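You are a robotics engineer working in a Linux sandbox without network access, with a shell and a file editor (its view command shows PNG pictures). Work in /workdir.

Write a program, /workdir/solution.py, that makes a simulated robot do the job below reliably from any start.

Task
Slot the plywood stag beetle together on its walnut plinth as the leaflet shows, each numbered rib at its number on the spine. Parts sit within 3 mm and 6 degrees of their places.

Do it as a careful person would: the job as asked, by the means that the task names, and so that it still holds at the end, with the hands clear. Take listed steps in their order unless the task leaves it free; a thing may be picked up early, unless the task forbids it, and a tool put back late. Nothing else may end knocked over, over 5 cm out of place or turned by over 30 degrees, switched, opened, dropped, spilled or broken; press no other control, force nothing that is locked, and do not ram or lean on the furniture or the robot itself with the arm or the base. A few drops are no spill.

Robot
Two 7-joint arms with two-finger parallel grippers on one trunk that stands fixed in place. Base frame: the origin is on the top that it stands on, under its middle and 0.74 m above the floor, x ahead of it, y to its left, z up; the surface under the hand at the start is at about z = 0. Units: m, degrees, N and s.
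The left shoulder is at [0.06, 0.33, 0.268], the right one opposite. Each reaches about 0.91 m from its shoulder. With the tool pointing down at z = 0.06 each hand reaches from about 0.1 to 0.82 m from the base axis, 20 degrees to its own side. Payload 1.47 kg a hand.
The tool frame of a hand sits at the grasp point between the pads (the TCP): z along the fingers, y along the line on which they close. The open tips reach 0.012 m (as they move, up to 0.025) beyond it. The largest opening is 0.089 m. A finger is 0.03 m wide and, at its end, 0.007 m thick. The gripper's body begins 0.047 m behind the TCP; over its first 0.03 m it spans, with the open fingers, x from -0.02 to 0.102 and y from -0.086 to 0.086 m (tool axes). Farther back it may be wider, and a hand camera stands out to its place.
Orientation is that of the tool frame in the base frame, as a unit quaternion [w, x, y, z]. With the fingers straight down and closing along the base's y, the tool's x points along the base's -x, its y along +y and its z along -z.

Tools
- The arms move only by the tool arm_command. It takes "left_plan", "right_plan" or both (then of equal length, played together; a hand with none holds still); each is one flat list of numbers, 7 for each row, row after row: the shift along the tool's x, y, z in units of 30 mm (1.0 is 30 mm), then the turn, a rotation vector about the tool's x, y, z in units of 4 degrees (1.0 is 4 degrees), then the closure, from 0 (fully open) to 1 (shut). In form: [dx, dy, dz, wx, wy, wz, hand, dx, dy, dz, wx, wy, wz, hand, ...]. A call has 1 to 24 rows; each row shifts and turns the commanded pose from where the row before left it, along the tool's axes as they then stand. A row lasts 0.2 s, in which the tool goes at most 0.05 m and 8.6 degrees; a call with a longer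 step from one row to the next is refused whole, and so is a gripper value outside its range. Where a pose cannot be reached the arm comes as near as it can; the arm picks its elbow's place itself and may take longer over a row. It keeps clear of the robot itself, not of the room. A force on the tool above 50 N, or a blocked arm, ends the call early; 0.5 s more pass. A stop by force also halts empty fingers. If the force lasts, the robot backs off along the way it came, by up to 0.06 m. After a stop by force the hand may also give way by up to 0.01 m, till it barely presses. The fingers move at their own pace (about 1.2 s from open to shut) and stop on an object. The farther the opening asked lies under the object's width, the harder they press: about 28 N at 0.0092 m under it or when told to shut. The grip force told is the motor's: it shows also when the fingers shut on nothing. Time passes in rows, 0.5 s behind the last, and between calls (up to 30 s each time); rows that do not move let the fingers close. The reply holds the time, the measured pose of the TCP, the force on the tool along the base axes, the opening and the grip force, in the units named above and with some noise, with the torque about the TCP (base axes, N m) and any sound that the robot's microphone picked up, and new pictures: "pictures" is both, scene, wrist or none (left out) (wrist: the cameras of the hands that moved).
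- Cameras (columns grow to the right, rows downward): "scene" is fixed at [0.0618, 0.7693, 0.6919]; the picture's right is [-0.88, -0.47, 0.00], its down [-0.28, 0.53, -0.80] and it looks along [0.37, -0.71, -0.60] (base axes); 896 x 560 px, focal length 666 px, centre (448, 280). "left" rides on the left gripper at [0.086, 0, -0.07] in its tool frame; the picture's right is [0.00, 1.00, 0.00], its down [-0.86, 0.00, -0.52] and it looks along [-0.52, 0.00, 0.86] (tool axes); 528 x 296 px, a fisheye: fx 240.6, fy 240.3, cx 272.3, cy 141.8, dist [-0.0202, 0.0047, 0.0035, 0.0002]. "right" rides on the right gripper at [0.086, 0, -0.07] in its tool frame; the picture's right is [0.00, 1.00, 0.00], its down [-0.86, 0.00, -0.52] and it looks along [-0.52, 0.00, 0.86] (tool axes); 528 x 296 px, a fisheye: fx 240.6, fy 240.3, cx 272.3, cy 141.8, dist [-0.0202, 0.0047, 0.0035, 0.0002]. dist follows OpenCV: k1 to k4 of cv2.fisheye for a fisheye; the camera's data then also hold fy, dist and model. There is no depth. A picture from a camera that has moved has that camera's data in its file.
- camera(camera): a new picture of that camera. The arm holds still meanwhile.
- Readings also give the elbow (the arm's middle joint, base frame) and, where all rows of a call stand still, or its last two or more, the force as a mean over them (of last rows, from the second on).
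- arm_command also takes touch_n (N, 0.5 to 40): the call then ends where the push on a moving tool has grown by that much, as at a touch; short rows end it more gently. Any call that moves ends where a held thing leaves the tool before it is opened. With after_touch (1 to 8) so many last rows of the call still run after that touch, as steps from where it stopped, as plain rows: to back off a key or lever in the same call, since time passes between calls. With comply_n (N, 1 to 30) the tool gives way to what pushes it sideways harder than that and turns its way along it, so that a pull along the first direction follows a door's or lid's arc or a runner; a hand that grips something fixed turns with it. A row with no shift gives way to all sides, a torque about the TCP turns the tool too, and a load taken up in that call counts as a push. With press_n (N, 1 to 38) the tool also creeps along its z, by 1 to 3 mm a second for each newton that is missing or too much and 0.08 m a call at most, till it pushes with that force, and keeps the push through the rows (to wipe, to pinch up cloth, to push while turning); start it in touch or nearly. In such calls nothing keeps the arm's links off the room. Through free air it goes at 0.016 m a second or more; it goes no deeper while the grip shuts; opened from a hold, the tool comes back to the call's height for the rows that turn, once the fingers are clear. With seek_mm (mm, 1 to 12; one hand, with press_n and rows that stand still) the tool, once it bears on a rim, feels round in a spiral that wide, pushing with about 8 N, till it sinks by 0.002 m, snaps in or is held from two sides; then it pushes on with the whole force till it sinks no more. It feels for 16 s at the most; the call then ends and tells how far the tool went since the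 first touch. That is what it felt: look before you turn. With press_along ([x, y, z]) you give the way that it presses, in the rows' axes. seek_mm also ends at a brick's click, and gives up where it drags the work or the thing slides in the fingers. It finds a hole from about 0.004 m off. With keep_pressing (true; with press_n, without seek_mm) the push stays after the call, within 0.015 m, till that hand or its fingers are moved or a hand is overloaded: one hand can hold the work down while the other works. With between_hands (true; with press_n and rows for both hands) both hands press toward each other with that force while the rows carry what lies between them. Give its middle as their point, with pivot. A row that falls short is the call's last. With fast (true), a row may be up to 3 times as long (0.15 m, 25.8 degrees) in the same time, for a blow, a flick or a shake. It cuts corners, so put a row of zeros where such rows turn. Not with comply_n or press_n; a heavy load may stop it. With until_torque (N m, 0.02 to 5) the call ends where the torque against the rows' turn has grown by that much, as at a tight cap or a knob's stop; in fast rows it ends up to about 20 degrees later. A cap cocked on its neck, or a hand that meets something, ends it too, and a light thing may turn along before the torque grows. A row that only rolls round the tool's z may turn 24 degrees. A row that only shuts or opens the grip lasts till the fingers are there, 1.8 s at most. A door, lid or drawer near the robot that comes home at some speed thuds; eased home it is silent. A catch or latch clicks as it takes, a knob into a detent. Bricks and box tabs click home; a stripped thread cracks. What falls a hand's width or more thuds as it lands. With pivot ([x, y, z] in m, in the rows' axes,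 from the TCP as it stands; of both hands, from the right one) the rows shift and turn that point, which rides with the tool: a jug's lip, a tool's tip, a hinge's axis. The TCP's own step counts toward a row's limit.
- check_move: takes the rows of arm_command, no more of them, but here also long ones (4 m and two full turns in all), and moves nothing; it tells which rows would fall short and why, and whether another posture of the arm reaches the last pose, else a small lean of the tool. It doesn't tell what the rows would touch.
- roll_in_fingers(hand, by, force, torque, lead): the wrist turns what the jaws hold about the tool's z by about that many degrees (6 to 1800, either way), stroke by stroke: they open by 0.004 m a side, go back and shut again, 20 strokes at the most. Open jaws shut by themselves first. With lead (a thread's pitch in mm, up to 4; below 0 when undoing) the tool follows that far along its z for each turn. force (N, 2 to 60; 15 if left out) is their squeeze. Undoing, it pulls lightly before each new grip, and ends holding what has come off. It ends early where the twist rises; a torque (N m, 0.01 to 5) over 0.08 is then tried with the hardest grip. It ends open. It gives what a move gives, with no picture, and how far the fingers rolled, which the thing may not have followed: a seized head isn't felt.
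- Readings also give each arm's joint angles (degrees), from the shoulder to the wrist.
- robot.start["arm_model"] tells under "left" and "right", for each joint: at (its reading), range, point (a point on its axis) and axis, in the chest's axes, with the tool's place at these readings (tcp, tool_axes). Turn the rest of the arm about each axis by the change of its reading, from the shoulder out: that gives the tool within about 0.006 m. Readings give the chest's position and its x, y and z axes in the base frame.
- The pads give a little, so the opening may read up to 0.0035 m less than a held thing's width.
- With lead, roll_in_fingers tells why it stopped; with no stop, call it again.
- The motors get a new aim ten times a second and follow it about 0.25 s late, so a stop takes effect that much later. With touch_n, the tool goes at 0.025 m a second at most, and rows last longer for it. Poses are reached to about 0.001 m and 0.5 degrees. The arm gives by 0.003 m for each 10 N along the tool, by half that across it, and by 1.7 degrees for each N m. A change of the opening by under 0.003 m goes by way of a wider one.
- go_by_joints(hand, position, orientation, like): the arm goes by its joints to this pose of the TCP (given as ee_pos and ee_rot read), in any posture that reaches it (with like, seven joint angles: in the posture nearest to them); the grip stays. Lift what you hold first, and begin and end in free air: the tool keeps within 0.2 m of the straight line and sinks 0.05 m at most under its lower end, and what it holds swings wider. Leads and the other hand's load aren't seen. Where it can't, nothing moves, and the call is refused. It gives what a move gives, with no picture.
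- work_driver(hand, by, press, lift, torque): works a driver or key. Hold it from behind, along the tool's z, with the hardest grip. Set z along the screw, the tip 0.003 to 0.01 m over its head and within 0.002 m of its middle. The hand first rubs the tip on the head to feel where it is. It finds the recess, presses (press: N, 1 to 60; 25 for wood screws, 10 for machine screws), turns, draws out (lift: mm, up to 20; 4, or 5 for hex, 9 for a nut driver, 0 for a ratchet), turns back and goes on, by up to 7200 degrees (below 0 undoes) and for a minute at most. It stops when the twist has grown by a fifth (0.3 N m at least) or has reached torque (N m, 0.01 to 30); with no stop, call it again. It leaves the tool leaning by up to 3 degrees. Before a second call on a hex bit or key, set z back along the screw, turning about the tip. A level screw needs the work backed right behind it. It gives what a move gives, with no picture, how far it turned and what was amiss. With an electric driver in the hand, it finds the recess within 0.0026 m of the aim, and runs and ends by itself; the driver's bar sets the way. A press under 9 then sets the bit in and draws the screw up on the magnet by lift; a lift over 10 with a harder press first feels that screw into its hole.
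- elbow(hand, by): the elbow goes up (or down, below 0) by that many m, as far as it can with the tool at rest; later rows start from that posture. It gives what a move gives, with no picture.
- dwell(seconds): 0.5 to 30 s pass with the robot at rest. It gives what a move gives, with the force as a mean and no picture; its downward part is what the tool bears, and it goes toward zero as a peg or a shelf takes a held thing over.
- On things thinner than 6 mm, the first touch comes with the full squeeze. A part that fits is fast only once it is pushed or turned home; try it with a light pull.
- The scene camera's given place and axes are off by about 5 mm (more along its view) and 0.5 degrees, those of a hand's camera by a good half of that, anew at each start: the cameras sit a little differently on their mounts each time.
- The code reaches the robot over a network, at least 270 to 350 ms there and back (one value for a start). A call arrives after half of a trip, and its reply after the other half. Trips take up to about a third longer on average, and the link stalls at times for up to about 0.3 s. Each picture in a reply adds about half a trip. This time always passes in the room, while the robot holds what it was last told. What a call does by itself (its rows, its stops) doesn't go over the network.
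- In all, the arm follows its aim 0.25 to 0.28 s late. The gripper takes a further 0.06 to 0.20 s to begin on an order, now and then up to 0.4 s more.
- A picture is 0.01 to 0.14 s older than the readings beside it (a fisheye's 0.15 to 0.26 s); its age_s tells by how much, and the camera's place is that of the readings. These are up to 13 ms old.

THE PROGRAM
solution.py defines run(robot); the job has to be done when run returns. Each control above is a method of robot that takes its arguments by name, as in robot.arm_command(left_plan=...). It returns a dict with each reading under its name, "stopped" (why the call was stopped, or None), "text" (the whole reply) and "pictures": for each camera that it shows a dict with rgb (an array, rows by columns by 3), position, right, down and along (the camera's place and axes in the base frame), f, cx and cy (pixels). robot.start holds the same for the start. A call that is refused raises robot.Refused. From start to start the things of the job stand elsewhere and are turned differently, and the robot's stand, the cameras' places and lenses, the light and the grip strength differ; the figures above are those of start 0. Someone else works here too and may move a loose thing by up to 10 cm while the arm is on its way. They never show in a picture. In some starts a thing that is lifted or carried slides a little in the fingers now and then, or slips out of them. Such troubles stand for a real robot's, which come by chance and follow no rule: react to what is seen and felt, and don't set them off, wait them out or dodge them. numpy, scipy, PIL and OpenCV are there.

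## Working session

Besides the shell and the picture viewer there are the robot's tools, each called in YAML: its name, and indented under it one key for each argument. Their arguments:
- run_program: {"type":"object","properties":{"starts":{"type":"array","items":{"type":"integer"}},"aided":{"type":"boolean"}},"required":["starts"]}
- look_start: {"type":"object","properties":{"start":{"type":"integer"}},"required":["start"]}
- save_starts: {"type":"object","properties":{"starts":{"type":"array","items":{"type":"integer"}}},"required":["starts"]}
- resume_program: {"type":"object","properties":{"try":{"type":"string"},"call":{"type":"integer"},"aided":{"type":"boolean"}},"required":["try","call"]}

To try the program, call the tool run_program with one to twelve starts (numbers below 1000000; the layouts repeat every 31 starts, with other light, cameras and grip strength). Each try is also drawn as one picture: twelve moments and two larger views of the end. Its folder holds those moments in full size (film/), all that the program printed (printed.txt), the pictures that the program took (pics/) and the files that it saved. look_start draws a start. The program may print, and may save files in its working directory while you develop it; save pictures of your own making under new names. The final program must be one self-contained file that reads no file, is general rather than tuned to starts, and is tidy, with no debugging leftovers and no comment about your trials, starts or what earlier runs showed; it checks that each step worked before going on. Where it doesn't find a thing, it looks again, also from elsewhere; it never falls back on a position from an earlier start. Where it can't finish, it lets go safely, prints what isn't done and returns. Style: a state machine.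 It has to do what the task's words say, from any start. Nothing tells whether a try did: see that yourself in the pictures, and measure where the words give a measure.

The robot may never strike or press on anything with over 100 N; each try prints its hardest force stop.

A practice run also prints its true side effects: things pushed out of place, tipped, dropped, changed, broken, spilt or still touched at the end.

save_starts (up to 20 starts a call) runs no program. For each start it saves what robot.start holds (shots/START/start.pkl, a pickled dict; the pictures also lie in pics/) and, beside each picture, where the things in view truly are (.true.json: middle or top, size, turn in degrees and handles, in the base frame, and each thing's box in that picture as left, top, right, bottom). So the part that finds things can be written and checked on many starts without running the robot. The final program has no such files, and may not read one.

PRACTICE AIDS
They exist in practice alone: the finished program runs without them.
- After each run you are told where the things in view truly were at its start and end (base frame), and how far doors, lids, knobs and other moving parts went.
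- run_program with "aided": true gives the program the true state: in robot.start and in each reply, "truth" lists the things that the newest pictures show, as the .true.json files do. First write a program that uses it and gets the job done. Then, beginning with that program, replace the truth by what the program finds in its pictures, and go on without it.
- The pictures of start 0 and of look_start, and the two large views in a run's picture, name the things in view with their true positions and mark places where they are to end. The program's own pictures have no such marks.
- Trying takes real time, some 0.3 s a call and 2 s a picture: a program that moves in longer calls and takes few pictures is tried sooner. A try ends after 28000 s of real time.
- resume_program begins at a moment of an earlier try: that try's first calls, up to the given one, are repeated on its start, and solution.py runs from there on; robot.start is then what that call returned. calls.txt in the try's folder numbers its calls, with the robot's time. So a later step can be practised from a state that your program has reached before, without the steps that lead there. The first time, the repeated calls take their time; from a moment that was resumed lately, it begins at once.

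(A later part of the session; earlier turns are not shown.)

View /workdir/pics/v.png

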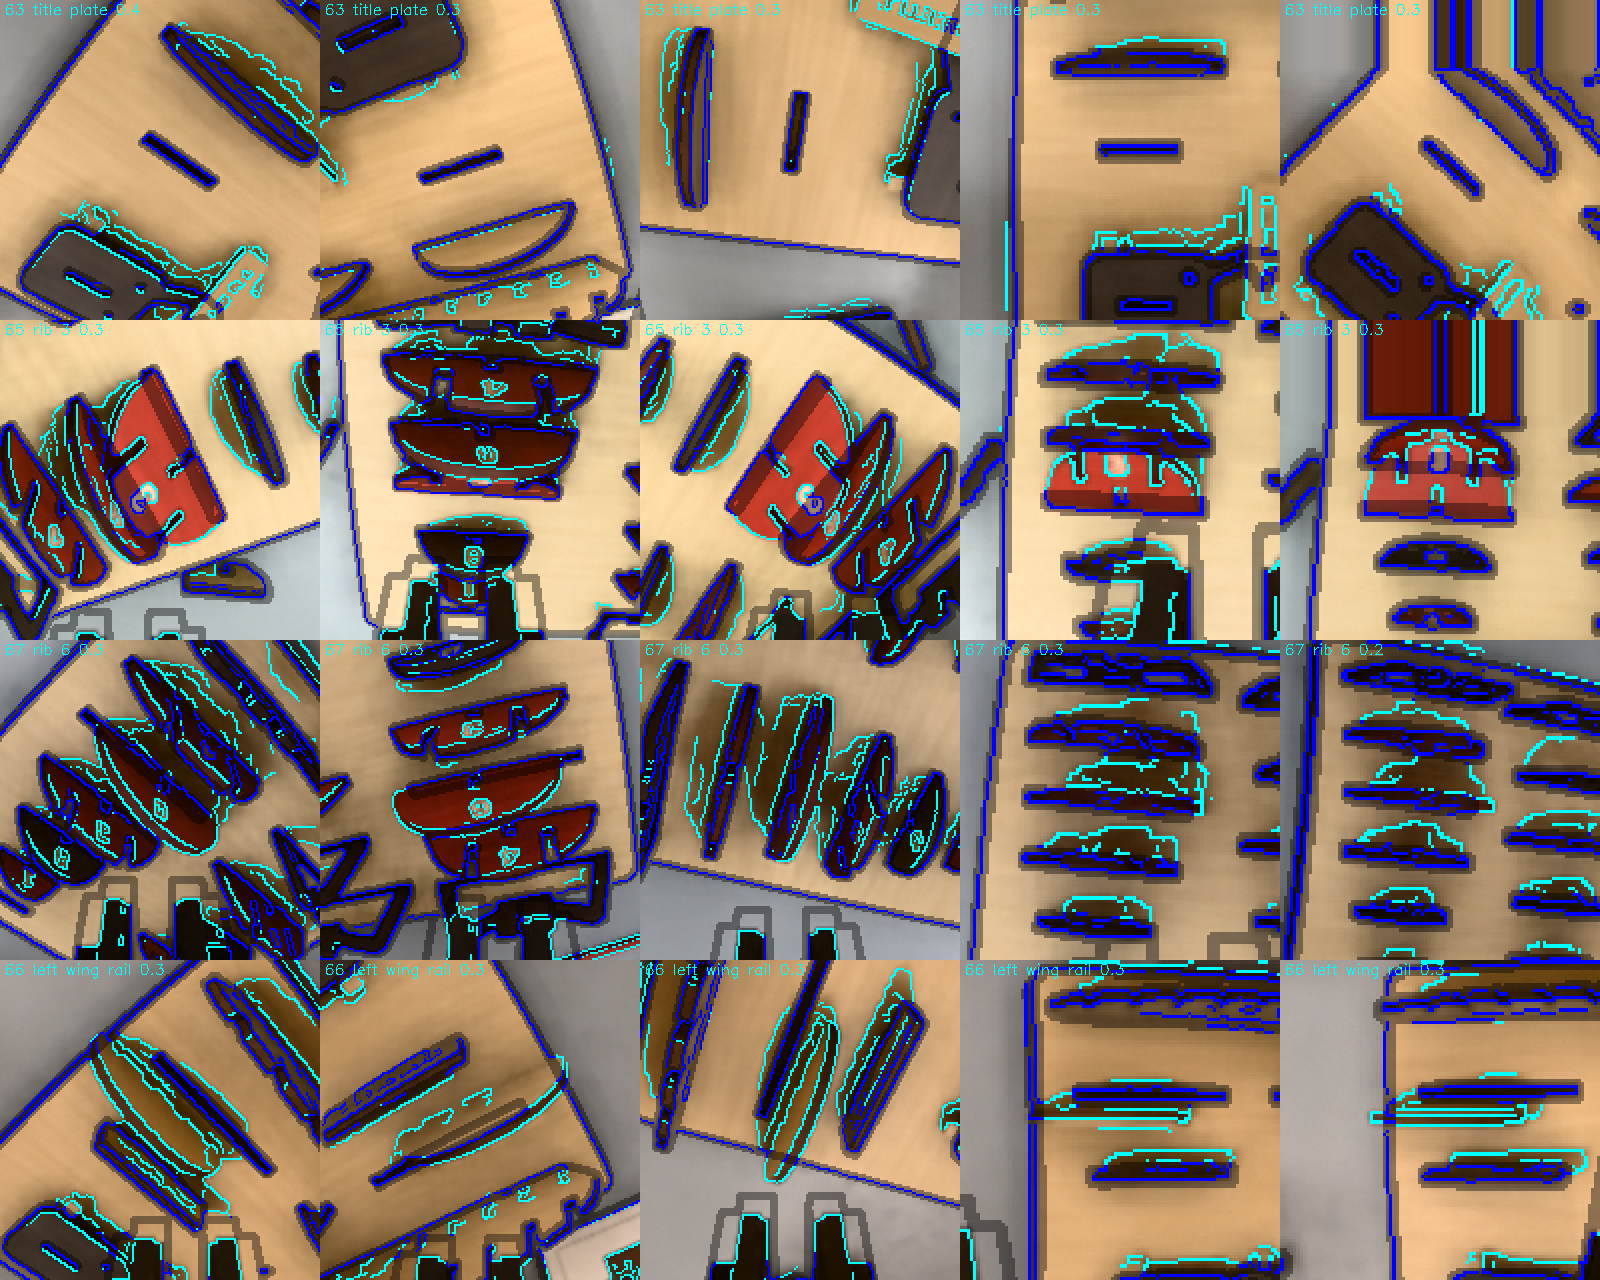

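```bash
cd /workdir && wc -l src/*.py && cat src/a_head.py src/b_shapes.py src/c_kit.py
```

```text
   75 src/a_head.py
  183 src/b_shapes.py
  271 src/c_kit.py
  225 src/d_vision.py
  173 src/e_survey.py
  181 src/f_reach.py
  321 src/g_arm.py
  216 src/h_scout.py
  192 src/i_plan.py
  219 src/j_job.py
 2056 total
"""Slots the plywood stag beetle together on its plinth, in the leaflet's order.

Every thing is found by fitting its known shape to the hand cameras' pictures. Each part is picked,
checked in the fingers, pressed home under force control and looked at again before the next one.
Lengths are millimetres, angles degrees, poses 4x4 matrices in the base frame.
"""
import itertools
import math
from collections import Counter, namedtuple
from contextlib import contextmanager, suppress
from functools import lru_cache, partial

import cv2
import numpy as np
from scipy.ndimage import gaussian_filter
from scipy.spatial.transform import Rotation


# ---------------------------------------------------------------- poses

def shift(x=0.0, y=0.0, z=0.0):
    pose = np.eye(4)
    pose[:3, 3] = x, y, z
    return pose


def turn(x=0.0, y=0.0, z=0.0):
    """The pose of a rotation vector."""
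    pose = np.eye(4)
    pose[:3, :3] = cv2.Rodrigues(np.radians([x, y, z]))[0]
    return pose


def inverse(pose):
    return np.linalg.inv(pose)


def apply(pose, points):
    return np.asarray(points, float) @ pose[:3, :3].T + pose[:3, 3]


def rotation_vector(pose):
    return Rotation.from_matrix(pose[:3, :3]).as_rotvec(degrees=True)


def separation(a, b):
    """Distance and angle between two poses."""
    between = inverse(a) @ b
    return np.linalg.norm(between[:3, 3]), np.linalg.norm(rotation_vector(between))


def heading(pose):
    return math.degrees(math.atan2(pose[1, 0], pose[0, 0]))


def unit(vectors):
    return vectors / (np.linalg.norm(vectors, axis=-1, keepdims=True) + 1e-12)


def sin(angle):
    return math.sin(math.radians(angle))


def cos(angle):
    return math.cos(math.radians(angle))


def wrap(angle):
    return (angle + 180) % 360 - 180


DOWN = turn(y=180)
FEET = (60, 330), (60, -330)   # where the arms stand


# ---------------------------------------------------------------- solids

TABLE, PAPER, WALNUT, UNKNOWN = (135, 142, 145), (190, 182, 168), (85, 52, 30), (235, 235, 235)
PLY, SHADED_PLY, BURNT = (205, 170, 120), (135, 102, 55), (42, 22, 6)
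RED, BLACK, GREY, YELLOW = (70, 20, 5), (33, 20, 8), (55, 45, 38), (190, 135, 15)


class Prism:
    """Closed loops (an outline and its holes) in the xy plane of a frame, extruded along its z."""

    def __init__(self, loops, thickness, frame, face, rim, spacing=3.0):
        self.loops = [np.array(loop, float) for loop in loops]
        self.half, self.frame, self.face, self.rim = thickness / 2, frame, face, rim
        self.start = np.vstack(self.loops)
        self.side = np.vstack([np.roll(loop, -1, 0) - loop for loop in self.loops])
        self.low = np.r_[self.start.min(0), -self.half]
        self.high = np.r_[self.start.max(0), self.half]
        self.spacing = spacing

    def edges(self):
        """Points along the edges through the corners and around both faces, with the edges' directions."""
        points = [(*corner, w * self.half) for corner in self.start for w in (-0.4, 0.4)]
        tangents = [(0, 0, 1)] * len(points)
        for start, side in zip(self.start, self.side):
            length = np.linalg.norm(side)
            count = max(round(length / self.spacing), int(length > 1.5))
            for k in range(count):
                for w in (-self.half, self.half):
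                    points.append((*(start + side * (k + 0.5) / count), w))
                    tangents.append((*side / length, 0))
        return apply(self.frame, points), np.array(tangents) @ self.frame[:3, :3].T

    def offset_outline(self, count, offsets):
        """Rows of points spread evenly along the outline, half way up, moved outward by each of the offsets."""
        corners = self.loops[0]
        sides = self.side[:len(corners)]
        ends = np.linalg.norm(sides, axis=1).cumsum()
        along = (np.arange(count) + 0.5) * ends[-1] / count
        k = np.searchsorted(ends, along)
        points = corners[k] + sides[k] + unit(sides[k]) * (along - ends[k])[:, None]
        out = unit(sides[k])[:, ::-1] * (1, -1) * np.sign(cv2.contourArea(corners.astype(np.float32), True))
        return np.array([apply(self.frame, np.insert(points + offset * out, 2, 0, axis=1)) for offset in offsets])

    def cast(self, origin, rays):
        """For rays in the prism's frame: which of them hit, how far away, and whether on a face."""
        with np.errstate(divide="ignore", invalid="ignore"):
            a, b = (self.low - 0.01 - origin) / rays, (self.high + 0.01 - origin) / rays
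            enter, leave = np.maximum(np.minimum(a, b).max(1), 0), np.maximum(a, b).min(1)
            index = np.flatnonzero(enter < leave)
            flat, enter, leave = rays[index, :2], enter[index], leave[index]
            offset = self.start - origin[:2]
            cross = flat @ (self.side[:, ::-1] * (1, -1)).T
            along = flat @ (offset[:, ::-1] * (-1, 1)).T / cross
            depth = (offset[:, 0] * self.side[:, 1] - offset[:, 1] * self.side[:, 0]) / cross
        crossing = (along >= 0) & (along < 1) & (depth > enter[:, None])
        on_face = crossing.sum(1) % 2 == 1
        depth = np.where(on_face, enter, np.where(crossing, depth, np.inf).min(1))
        hit = depth < leave
        return index[hit], depth[hit], on_face[hit]


class Ball:
    """A sphere that can stand among a thing's prisms."""

    def __init__(self, radius, frame, colour):
        self.radius, self.frame, self.face, self.rim = radius, frame, colour, colour
        self.low, self.high = np.full(3, -radius), np.full(3, radius)

    def edges(self):
        return apply(self.frame, [(0, 0, self.radius)]), self.frame[None, :3, 0]

    def cast(self, origin, rays):
        square = (rays @ origin) ** 2 - origin @ origin + self.radius ** 2
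        index = np.flatnonzero(square > 0)
        return index, -rays[index] @ origin - np.sqrt(square[index]), index >= 0


class Thing:
    """A rigid body of prisms, placed relative to what carries it (None: the table)."""

    glossy = False   # then only its hue tells where its edges are

    def __init__(self, name, prisms):
        self.name, self.prisms = name, prisms
        self.parent, self.local = None, None
        self.points, self.tangents = (np.vstack(column) for column in zip(*(p.edges() for p in prisms)))
        self.low, self.high = self.points.min(0), self.points.max(0)
        self.middle = (self.low + self.high) / 2
        self.radius = np.linalg.norm(self.high - self.middle) + 1

    @property
    def pose(self):
        return self.local if self.parent is None else self.parent.pose @ self.local

    @property
    def known(self):
        return self.local is not None and (self.parent is None or self.parent.known)

    @property
    def held(self):
        return self.parent is not None and not isinstance(self.parent, Thing)

    @property
    def root(self):
        """The lowest thing of the stack that this one belongs to."""
        return self.parent.root if isinstance(self.parent, Thing) else self

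    @property
    def centre(self):
        return apply(self.pose, self.middle)

    def contour(self, viewer):
        """Points, with directions, where a viewer at this place in the thing's frame may see an edge."""
        return self.points, self.tangents

    def attach(self, parent, pose):
        self.parent = parent
        self.local = pose if parent is None else inverse(parent.pose) @ pose


def rectangle(x, y, length, width, radius=0.0):
    corners = []
    for quarter, (sx, sy) in enumerate(((1, 1), (-1, 1), (-1, -1), (1, -1))):
        for angle in np.radians(90 * quarter + np.linspace(0, 90, 4 if radius else 1)):
            corners.append((x + sx * (length / 2 - radius) + radius * math.cos(angle),
                            y + sy * (width / 2 - radius) + radius * math.sin(angle)))
    return corners


def circle(x, y, radius):
    angles = np.linspace(0, 2 * math.pi, int(4 * radius), endpoint=False)
    return np.c_[x + radius * np.cos(angles), y + radius * np.sin(angles)]


def dome(width, height, base):
    angles = np.radians(np.linspace(180, 0, 21))
    return np.c_[width / 2 * np.cos(angles), base + (height - base) * np.sin(angles)]


def mirrored(half):
    """A line symmetric about x = 0, from its half at positive x."""
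    return [(-x, y) for x, y in half[::-1]] + list(half)


def notched(line, notches):
    """Cuts slots, each (x, floor), into a line that runs toward positive x."""
    line = np.array(line, float)
    for x, floor in notches:
        a, b = x - 3.15, x + 3.15
        rim_a, rim_b = np.interp((a, b), *line.T)
        slot = (a, rim_a), (a, floor), (b, floor), (b, rim_b)
        line = np.vstack([line[line[:, 0] < a], slot, line[line[:, 0] > b]])
    return line


def upright(bottom, top, face, rim):
    """A standing sheet of plywood between two lines: x along it, y through it, z up."""
    return [Prism([np.vstack([bottom, np.array(top)[::-1]])], 6, turn(x=90), face, rim)]


def lying(loops, low, high, face, rim, spacing=3.0):
    return Prism(loops, high - low, shift(z=(low + high) / 2), face, rim, spacing)


def tip_reach(gap):
    """How far the finger tips reach beyond the TCP at an opening."""
    return math.sqrt(55 ** 2 - (gap / 2 - 9) ** 2) - 30


@lru_cache(None)
def hand_boxes(gap):
    """The hand as boxes (low corner, high corner) in the tool frame, at an opening."""
    inner, tip = gap / 2, tip_reach(gap)
    finger = [((-16, inner, tip - 7), (16, inner + 7, tip)),
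              ((-16, inner, tip - 38), (16, inner + 11, tip - 7)),
              ((-19, inner, tip - 53), (19, inner + 22, tip - 38)),
              ((-20, inner / 2, -80), (20, min(inner + 49, 86), tip - 53))]
    other = [((low[0], -high[1], low[2]), (high[0], -low[1], high[2])) for low, high in finger]
    body = [((-20, -45, -77), (20, 45, -47)), ((-38, -52, -160), (38, 52, -77)),
            ((-60, -25, -120), (-38, 25, -85)), ((38, -16, -150), (106, 16, -72))]
    return np.array(finger + other + body, float)


# ---------------------------------------------------------------- the kit

Grasp = namedtuple("Grasp", "tool width cost")   # the tool's pose in the part's frame

SPINE = shift(5, 0, 46)   # the spine's place on the plinth
ACROSS = turn(z=90)
RACK_FLOOR = 6
LIGHTLY = 1.5   # newtons; much more ahead of the front legs would lever the tail out of the plinth
LEANS = range(-60, 61, 15)

# name: place along the plinth, foot from the middle, place in the rack
ARCHES = {"wide": (-72, 52, (63, 98)), "medium": (-6, 46, (-63, 102)), "narrow": (65, 40, (63, 58))}
# number: place along the spine, width, height, depth of the slot, place in the rack
RIBS = {1: (-110, 44, 32, 13, (-63, -68)), 2: (-88, 68, 40, 17, (63, -62)),
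        3: (-66, 84, 47, 20, (-63, 0)), 4: (-44, 94, 51, 22, (-63, 68)),
        5: (-22, 100, 53, 24, (63, 18)), 6: (0, 88, 51, 22, (-63, 34)),
        7: (26, 78, 44, 19, (63, -22)), 8: (48, 62, 40, 17, (-63, -34))}


class Seat(namedtuple("Seat", "base place stroke snug force", defaults=[0, 7])):
    """A place for a part on a base.

    The part slides down into it by a stroke, the last of which is snug, and may be pushed with this force.
    """

    @property
    def pose(self):
        return self.base.pose @ self.place


class Part(Thing):
    """A piece of the model: where a rack holds it, its seat in the model, how it may be held."""

    def __init__(self, name, prisms, rack, place, goal, grasps, symmetry=180):
        super().__init__(name, prisms)
        self.parent, self.local, self.goal, self.grasps = rack, place, goal, grasps
        self.turns = [turn(z=angle) for angle in range(0, 360, symmetry)]   # that leave it looking the same
        self.rests = [shift(z=-apply(turn(x=angle), self.points)[:, 2].min()) @ turn(x=angle)
                      for angle in (0, 90, -90, 180)]   # how it may stand or lie on the table
        self.stands = []   # seats in which it can be set down for a new grasp
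        self.haunts = [Seat(rack, place, 10)] if rack else []   # seats in which to look for it first
        self.done = False

    def sit(self, seat):
        self.parent, self.local, self.done = seat.base, seat.place, seat is self.goal

    def probes(self):
        """A row of points just inside the part, and one of points a little outside."""
        return self.prisms[0].offset_outline(48, (-1.5, 3.5))

    def distance(self, a, b):
        """How far any bit of the part moves between two poses, apart from turns that leave it the same."""
        ends = self.points[::9]
        return min(np.linalg.norm(apply(a @ symmetry, ends) - apply(b, ends), axis=1).max() for symmetry in self.turns)


def grasp(x, z, lean=0, cost=0.0, width=6, frame=np.eye(4)):
    """A grasp from above with the middle of the finger tips at (x, z), leaning toward positive x."""
    tool = frame @ shift(x, 0, z) @ turn(y=lean) @ DOWN @ shift(z=-tip_reach(width))
    return Grasp(tool, width, cost + abs(lean) / 10)


def corner_grasp(x, z, lean, width=6, frame=np.eye(4)):
    """A leaning grasp with the lower corner of the finger tips at (x, z)."""
    return grasp(x - math.copysign(16 * cos(lean), lean), z + 16 * abs(sin(lean)), lean, 0, width, frame)


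def beside_slot(z, floor, cost=0.0):
    """Grasps that leave the middle of a cross piece free for the spine."""
    return [grasp(side * (5 + 16 * cos(lean)), max(z, floor + 2 + 16 * sin(lean)), side * lean, cost)
            for side in (1, -1) for lean in range(0, 61, 15)]


def make_plinth():
    holes = [rectangle(x, side * foot, 6.3, 10.3) for x, foot, _ in ARCHES.values() for side in (1, -1)]
    holes.append(rectangle(-5, -63, 40.3, 6.3))
    return Thing("plinth", [lying([rectangle(0, 0, 228, 154, 8)], 0, 12, BLACK, BLACK, 10),
                            lying([rectangle(0, 0, 220, 146, 8), *holes], 12, 24, WALNUT, BURNT, 6)])


class Rack(Thing):
    """A board with slots, each (x, y, length). Blurred by shadows, these are drawn but not used as edges."""

    def __init__(self, name, slots):
        outline = rectangle(0, 0, 260, 250, 10)
        super().__init__(name, [lying([outline], 0, 16, PLY, BURNT, 6)])
        holes = [rectangle(x, y, length + 0.6, 6.4) for x, y, length in slots]
        self.prisms, self.slots = [lying([outline, *holes], 0, 16, PLY, BURNT)], slots

    def stands(self, part):
        foot = np.ptp(part.points[part.points[:, 2] < 10, 0])
        return [Seat(self, shift(x, y, RACK_FLOOR), 10) for x, y, length in self.slots if length > foot - 0.5]


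def make_leaflet():
    """The board that leans back from its foot, which runs along y."""
    return Thing("leaflet", [Prism([rectangle(152, 0, 304, 424)], 3, turn(y=-61), PAPER, PAPER, 12)])


def make_extinguisher():
    """The room that the fire extinguisher takes past the table's far right corner, from the table's middle."""
    return Thing("fire extinguisher", [lying([rectangle(665, -875, 200, 600)], 0, 480, UNKNOWN, UNKNOWN, 100)])


def make_arch(name, rack, plinth):
    x, foot, seat = ARCHES[name]
    under = [(16, 34), (16, 41.5), (foot - 11.5, 49), (foot - 5, 19), (foot - 5, 0), (foot + 5, 0)]
    over = [(16, 58), (16, 50.5), (foot - 11, 58.7), (foot - 4.7, 56), (foot + 5, 17.5)]
    top = mirrored([(3.15, 46), (3.15, 58), *over])
    return Part(name + " leg arch", upright(mirrored(under), top, BLACK, BLACK), rack, shift(*seat, RACK_FLOOR),
                Seat(plinth, shift(x, 0, 12) @ ACROSS, 12, 8, 10), [grasp(0, 37, lean) for lean in LEANS])


def make_spine(rack, plinth):
    bottom = [(-127, 28), (-113, 11), (-91, 0), (91, 0), (126, 33)]
    top = [(-122, 41), (-114, 47), (-107, 52), (-92, 57), (-85, 60), (-70, 64.5), (-63, 67), (-48, 69.5),
           (-41, 71), (-26, 72.5), (-19, 72.5), (-4, 71), (4, 70), (12, 65), (16, 63), (30, 63), (44, 61),
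           (51, 58), (58, 56), (62, 46), (81.9, 46), (82, 66), (110, 66), (110.1, 46), (126, 46)]
    bottom = notched(bottom, [(x - SPINE[0, 3], 12) for x, _, _ in ARCHES.values()])
    top = notched(top, [(x, 26 + depth) for x, _, _, depth, _ in RIBS.values()] + [(72, 34), (96, 59)])
    return Part("spine", upright(bottom, top, SHADED_PLY, BURNT), rack, shift(2, 100, RACK_FLOOR),
                Seat(plinth, SPINE, 24, 8, 10), [grasp(-8, 44, lean) for lean in LEANS], 360)


def make_rib(number, rack, spine):
    x, width, height, depth, seat = RIBS[number]
    bottom = notched([(-width / 2, 0), (width / 2, 0)], [(0, depth)])
    top = notched(dome(width, height, 3.5), [(-20, 21), (20, 21)] if 2 <= number <= 5 else [])
    colour = RED if number <= 6 else BLACK
    return Part(f"rib {number}", upright(bottom, top, colour, colour), rack, shift(*seat, RACK_FLOOR),
                Seat(spine, shift(x, 0, 26) @ ACROSS, height - 4, depth - 4, 7 if number > 1 else 3.5),
                beside_slot(max(height - 27, 14.5), 10))


def make_neck(spine):
    bottom = notched(mirrored([(14, 0), (24, 12)]), [(0, 12)])
    return Part("neck", upright(bottom, mirrored([(24, 24)]), SHADED_PLY, BURNT), None, None,
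                Seat(spine, shift(72, 0, 22) @ ACROSS, 24, 8, 6), beside_slot(9, 0) + beside_slot(13, 10, 3))


def make_rail(side, rack, spine):
    bottom = notched([(-45, 0), (45, 0)], [(x, 6) for x in (-33, -11, 11, 33)])
    grasps = [grasp(-11, 33), grasp(-24, 30, -19), corner_grasp(5, 29.5, 15), corner_grasp(1.5, 28, 30),
              corner_grasp(-2, 28.5, 45), corner_grasp(-2, 28.5, -45)]
    return Part(f"{'left' if side > 0 else 'right'} wing rail", upright(bottom, dome(90, 40, 7), SHADED_PLY, BURNT),
                rack, shift(-62 * side, 55, RACK_FLOOR), Seat(spine, shift(-55, 20 * side, 41.7), 34, 3), grasps)


def make_head(rack, spine):
    half = [(-32, 19), (-29.5, 24.5), (-24, 27), (27, 27), (32, 25.5), (35, 22), (52, 29), (74, 25.5), (88, 11),
            (88, 5), (81, 5), (70.5, 18), (66.5, 18.5), (63.5, 11.5), (60, 11.5), (55, 20.5), (52, 20.5), (36, 13)]
    outline = half + [(x, -y) for x, y in half[::-1]]
    holes = [rectangle(0, 0, 28.3, 6.3), circle(24, 15, 2.7), circle(24, -15, 2.7)]
    return Part("head", [lying([outline, *holes], 0, 6, GREY, BLACK)], rack, shift(-58, -72, 26),
                Seat(spine, shift(96, 0, 46), 20, 16.5, LIGHTLY), [grasp(12, -3, lean, width=54) for lean in LEANS], 360)


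class Eye(Part):
    """A domed bead on a stem."""

    glossy = True

    def __init__(self, side, head):
        solids = [lying([circle(0, 0, 2.5)], 0, 5, YELLOW, YELLOW), lying([circle(0, 0, 6.3)], 5, 13.2, YELLOW, YELLOW),
                  Ball(6.3, shift(z=13.2), YELLOW)]
        grasps = [grasp(x, 8, 0, x / 8, 13, ACROSS) for x in (0, 7, 10.5)]
        grasps += [corner_grasp(x, 6.8, lean, 13, ACROSS) for x, lean in ((6, 15), (3, 30), (1, 45), (-4.5, 90))]
        grasps.append(grasp(-4.5, -12, 90, 0, 5, ACROSS))   # by the stem, to pass it to the other hand
        super().__init__(f"{'left' if side > 0 else 'right'} eye", solids, None, None,
                         Seat(head, shift(24, 15 * side, 1), 5, 2.5, LIGHTLY), grasps, 10)
        self.rests = self.rests[:2]

    def probes(self):
        rings = ((1, 1.5), (4.5, 7), (4.5, 13), (2, 17)), ((6.5, 0), (9.5, 7), (9.5, 15), (5, 21))
        return np.array([np.vstack([about_z(range(0, 360, 60)) @ (radius, 0, z) for radius, z in row]) for row in rings])

    def contour(self, viewer):
        sight = unit(viewer - (0, 0, 13.2))
        side = unit(np.cross((0, 0, 1), sight))
        normals = circle(0, 0, 6.3) / 6.3 @ (side, np.cross(sight, side))
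        normals = normals[normals[:, 2] > 0]
        flanks = [sign * radius * side + (0, 0, z) for sign in (1, -1)
                  for radius, heights in ((2.5, (1, 2.5, 4)), (6.3, (6, 7.5, 9, 10.5, 12))) for z in heights]
        rims = self.points[:, 2] < 6
        return (np.vstack([6.3 * normals + (0, 0, 13.2), flanks, self.points[rims]]),
                np.vstack([np.cross(sight, normals), [(0, 0, 1)] * len(flanks), self.tangents[rims]]))


def make_plate(rack, plinth):
    prisms = upright(mirrored([(20, 0), (20, 12), (38, 12)]), mirrored([(38, 32)]), SHADED_PLY, BURNT)
    grasps = [corner_grasp(x, 14, lean, 76, turn(z=-90)) for x, lean in ((27, 0), (24, 10), (18, 20), (10, 35), (3, 50))]
    return Part("title plate", prisms, rack, shift(-62, 10, RACK_FLOOR),
                Seat(plinth, shift(-5, -63, 12), 12, 8), grasps, 360)


def make_feeler(rack, spine):
    under = [(13, 0), (13, 4), (29.5, 8), (41, 23), (45, 25), (46.5, 29)]
    over = [(13, 14), (13, 10.3), (26, 13.4), (36.4, 27), (37, 32), (41.5, 33.8), (45, 32)]
    prisms = upright(notched(mirrored(under), [(0, 7)]), mirrored(over), BLACK, BLACK)
    grasps = [grasp(side * 38, 14.5 + lean / 4, side * lean) for side in (1, -1) for lean in (0, 15, 30)]
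    return Part("feeler", prisms, rack, shift(63, -102, RACK_FLOOR),
                Seat(spine, shift(96, 0, 52) @ ACROSS, 14, 3.5, LIGHTLY), grasps)


class Kit:
    """All that stands on the table; the parts are listed in the leaflet's order."""

    def __init__(self):
        slots = [(*seat, 2 * foot + 10) for _, foot, seat in ARCHES.values()]
        slots += [(*seat, width) for _, width, _, _, seat in RIBS.values()] + [(63, -102, 64), (-63, -102, 48)]
        ribs = Rack("rack of the ribs", slots)
        rest = Rack("rack of the spine", [(-3, 100, 214), (62, 55, 90), (-62, 55, 90), (-62, 10, 40), (50, 5, 5), (95, 5, 5)])
        self.plinth, self.racks, self.leaflet = make_plinth(), [ribs, rest], make_leaflet()
        self.extinguisher = make_extinguisher()
        self.spine = spine = make_spine(rest, self.plinth)
        self.neck, self.head = make_neck(spine), make_head(rest, spine)
        self.eyes = [Eye(1, self.head), Eye(-1, self.head)]
        self.arches = [make_arch(name, ribs, self.plinth) for name in ARCHES]
        self.parts = [*self.arches, spine, *(make_rib(number, ribs, spine) for number in RIBS), self.neck,
                      make_rail(1, rest, spine), make_rail(-1, rest, spine), self.head, *self.eyes,
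                      make_plate(rest, self.plinth), make_feeler(ribs, spine)]
        for part in self.parts:
            part.stands = ribs.stands(part) + rest.stands(part)
        spine.stands, self.head.stands = [Seat(rest, spine.local, 10)], [Seat(rest, self.head.local, 0)]
        for eye in self.eyes:
            eye.stands = [Seat(rest, shift(x, y, 11), 5) for x, y, _ in rest.slots[-2:]]

    def scenery(self):
        return [thing for thing in (self.leaflet, self.extinguisher) if thing.known]

    def things(self):
        return self.scenery() + [thing for thing in (self.plinth, *self.racks, *self.parts) if thing.known]

    def resting(self, but=None):
        """The things that no hand holds."""
        return [thing for thing in self.things() if not thing.held and thing is not but]

    def todo(self):
        return [part for part in self.parts if not part.done]

    def earlier(self, part):
        """The parts still to be put in before this one."""
        return [other for other in self.parts[:self.parts.index(part)] if not other.done]

    def on(self, carrier):
        return [part for part in self.parts if part.parent is carrier and part.known]

    def stack(self, thing):
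        """A thing and all that it carries."""
        return [thing, *(carried for part in self.on(thing) for carried in self.stack(part))]

    def vacant(self, part, seat):
        others = [other for other in self.resting(part) if isinstance(other, Part)]
        return distance_to(others, apply(seat.pose, part.points)).min() > 5

    def room_for(self, thing, pose):
        """Whether the table is free for a thing at this pose."""
        others = [other for other in self.resting() if other.root is not thing]
        return distance_to(others, apply(shift(z=12) @ pose, thing.points)).min() > 10

    @contextmanager
    def imagining(self, parts):
        """For the while, takes these parts to be in their places."""
        before = [(part.parent, part.local) for part in parts]
        for part in parts:
            part.parent, part.local = part.goal.base, part.goal.place
        yield
        for part, state in zip(parts, before):
            part.parent, part.local = state
```

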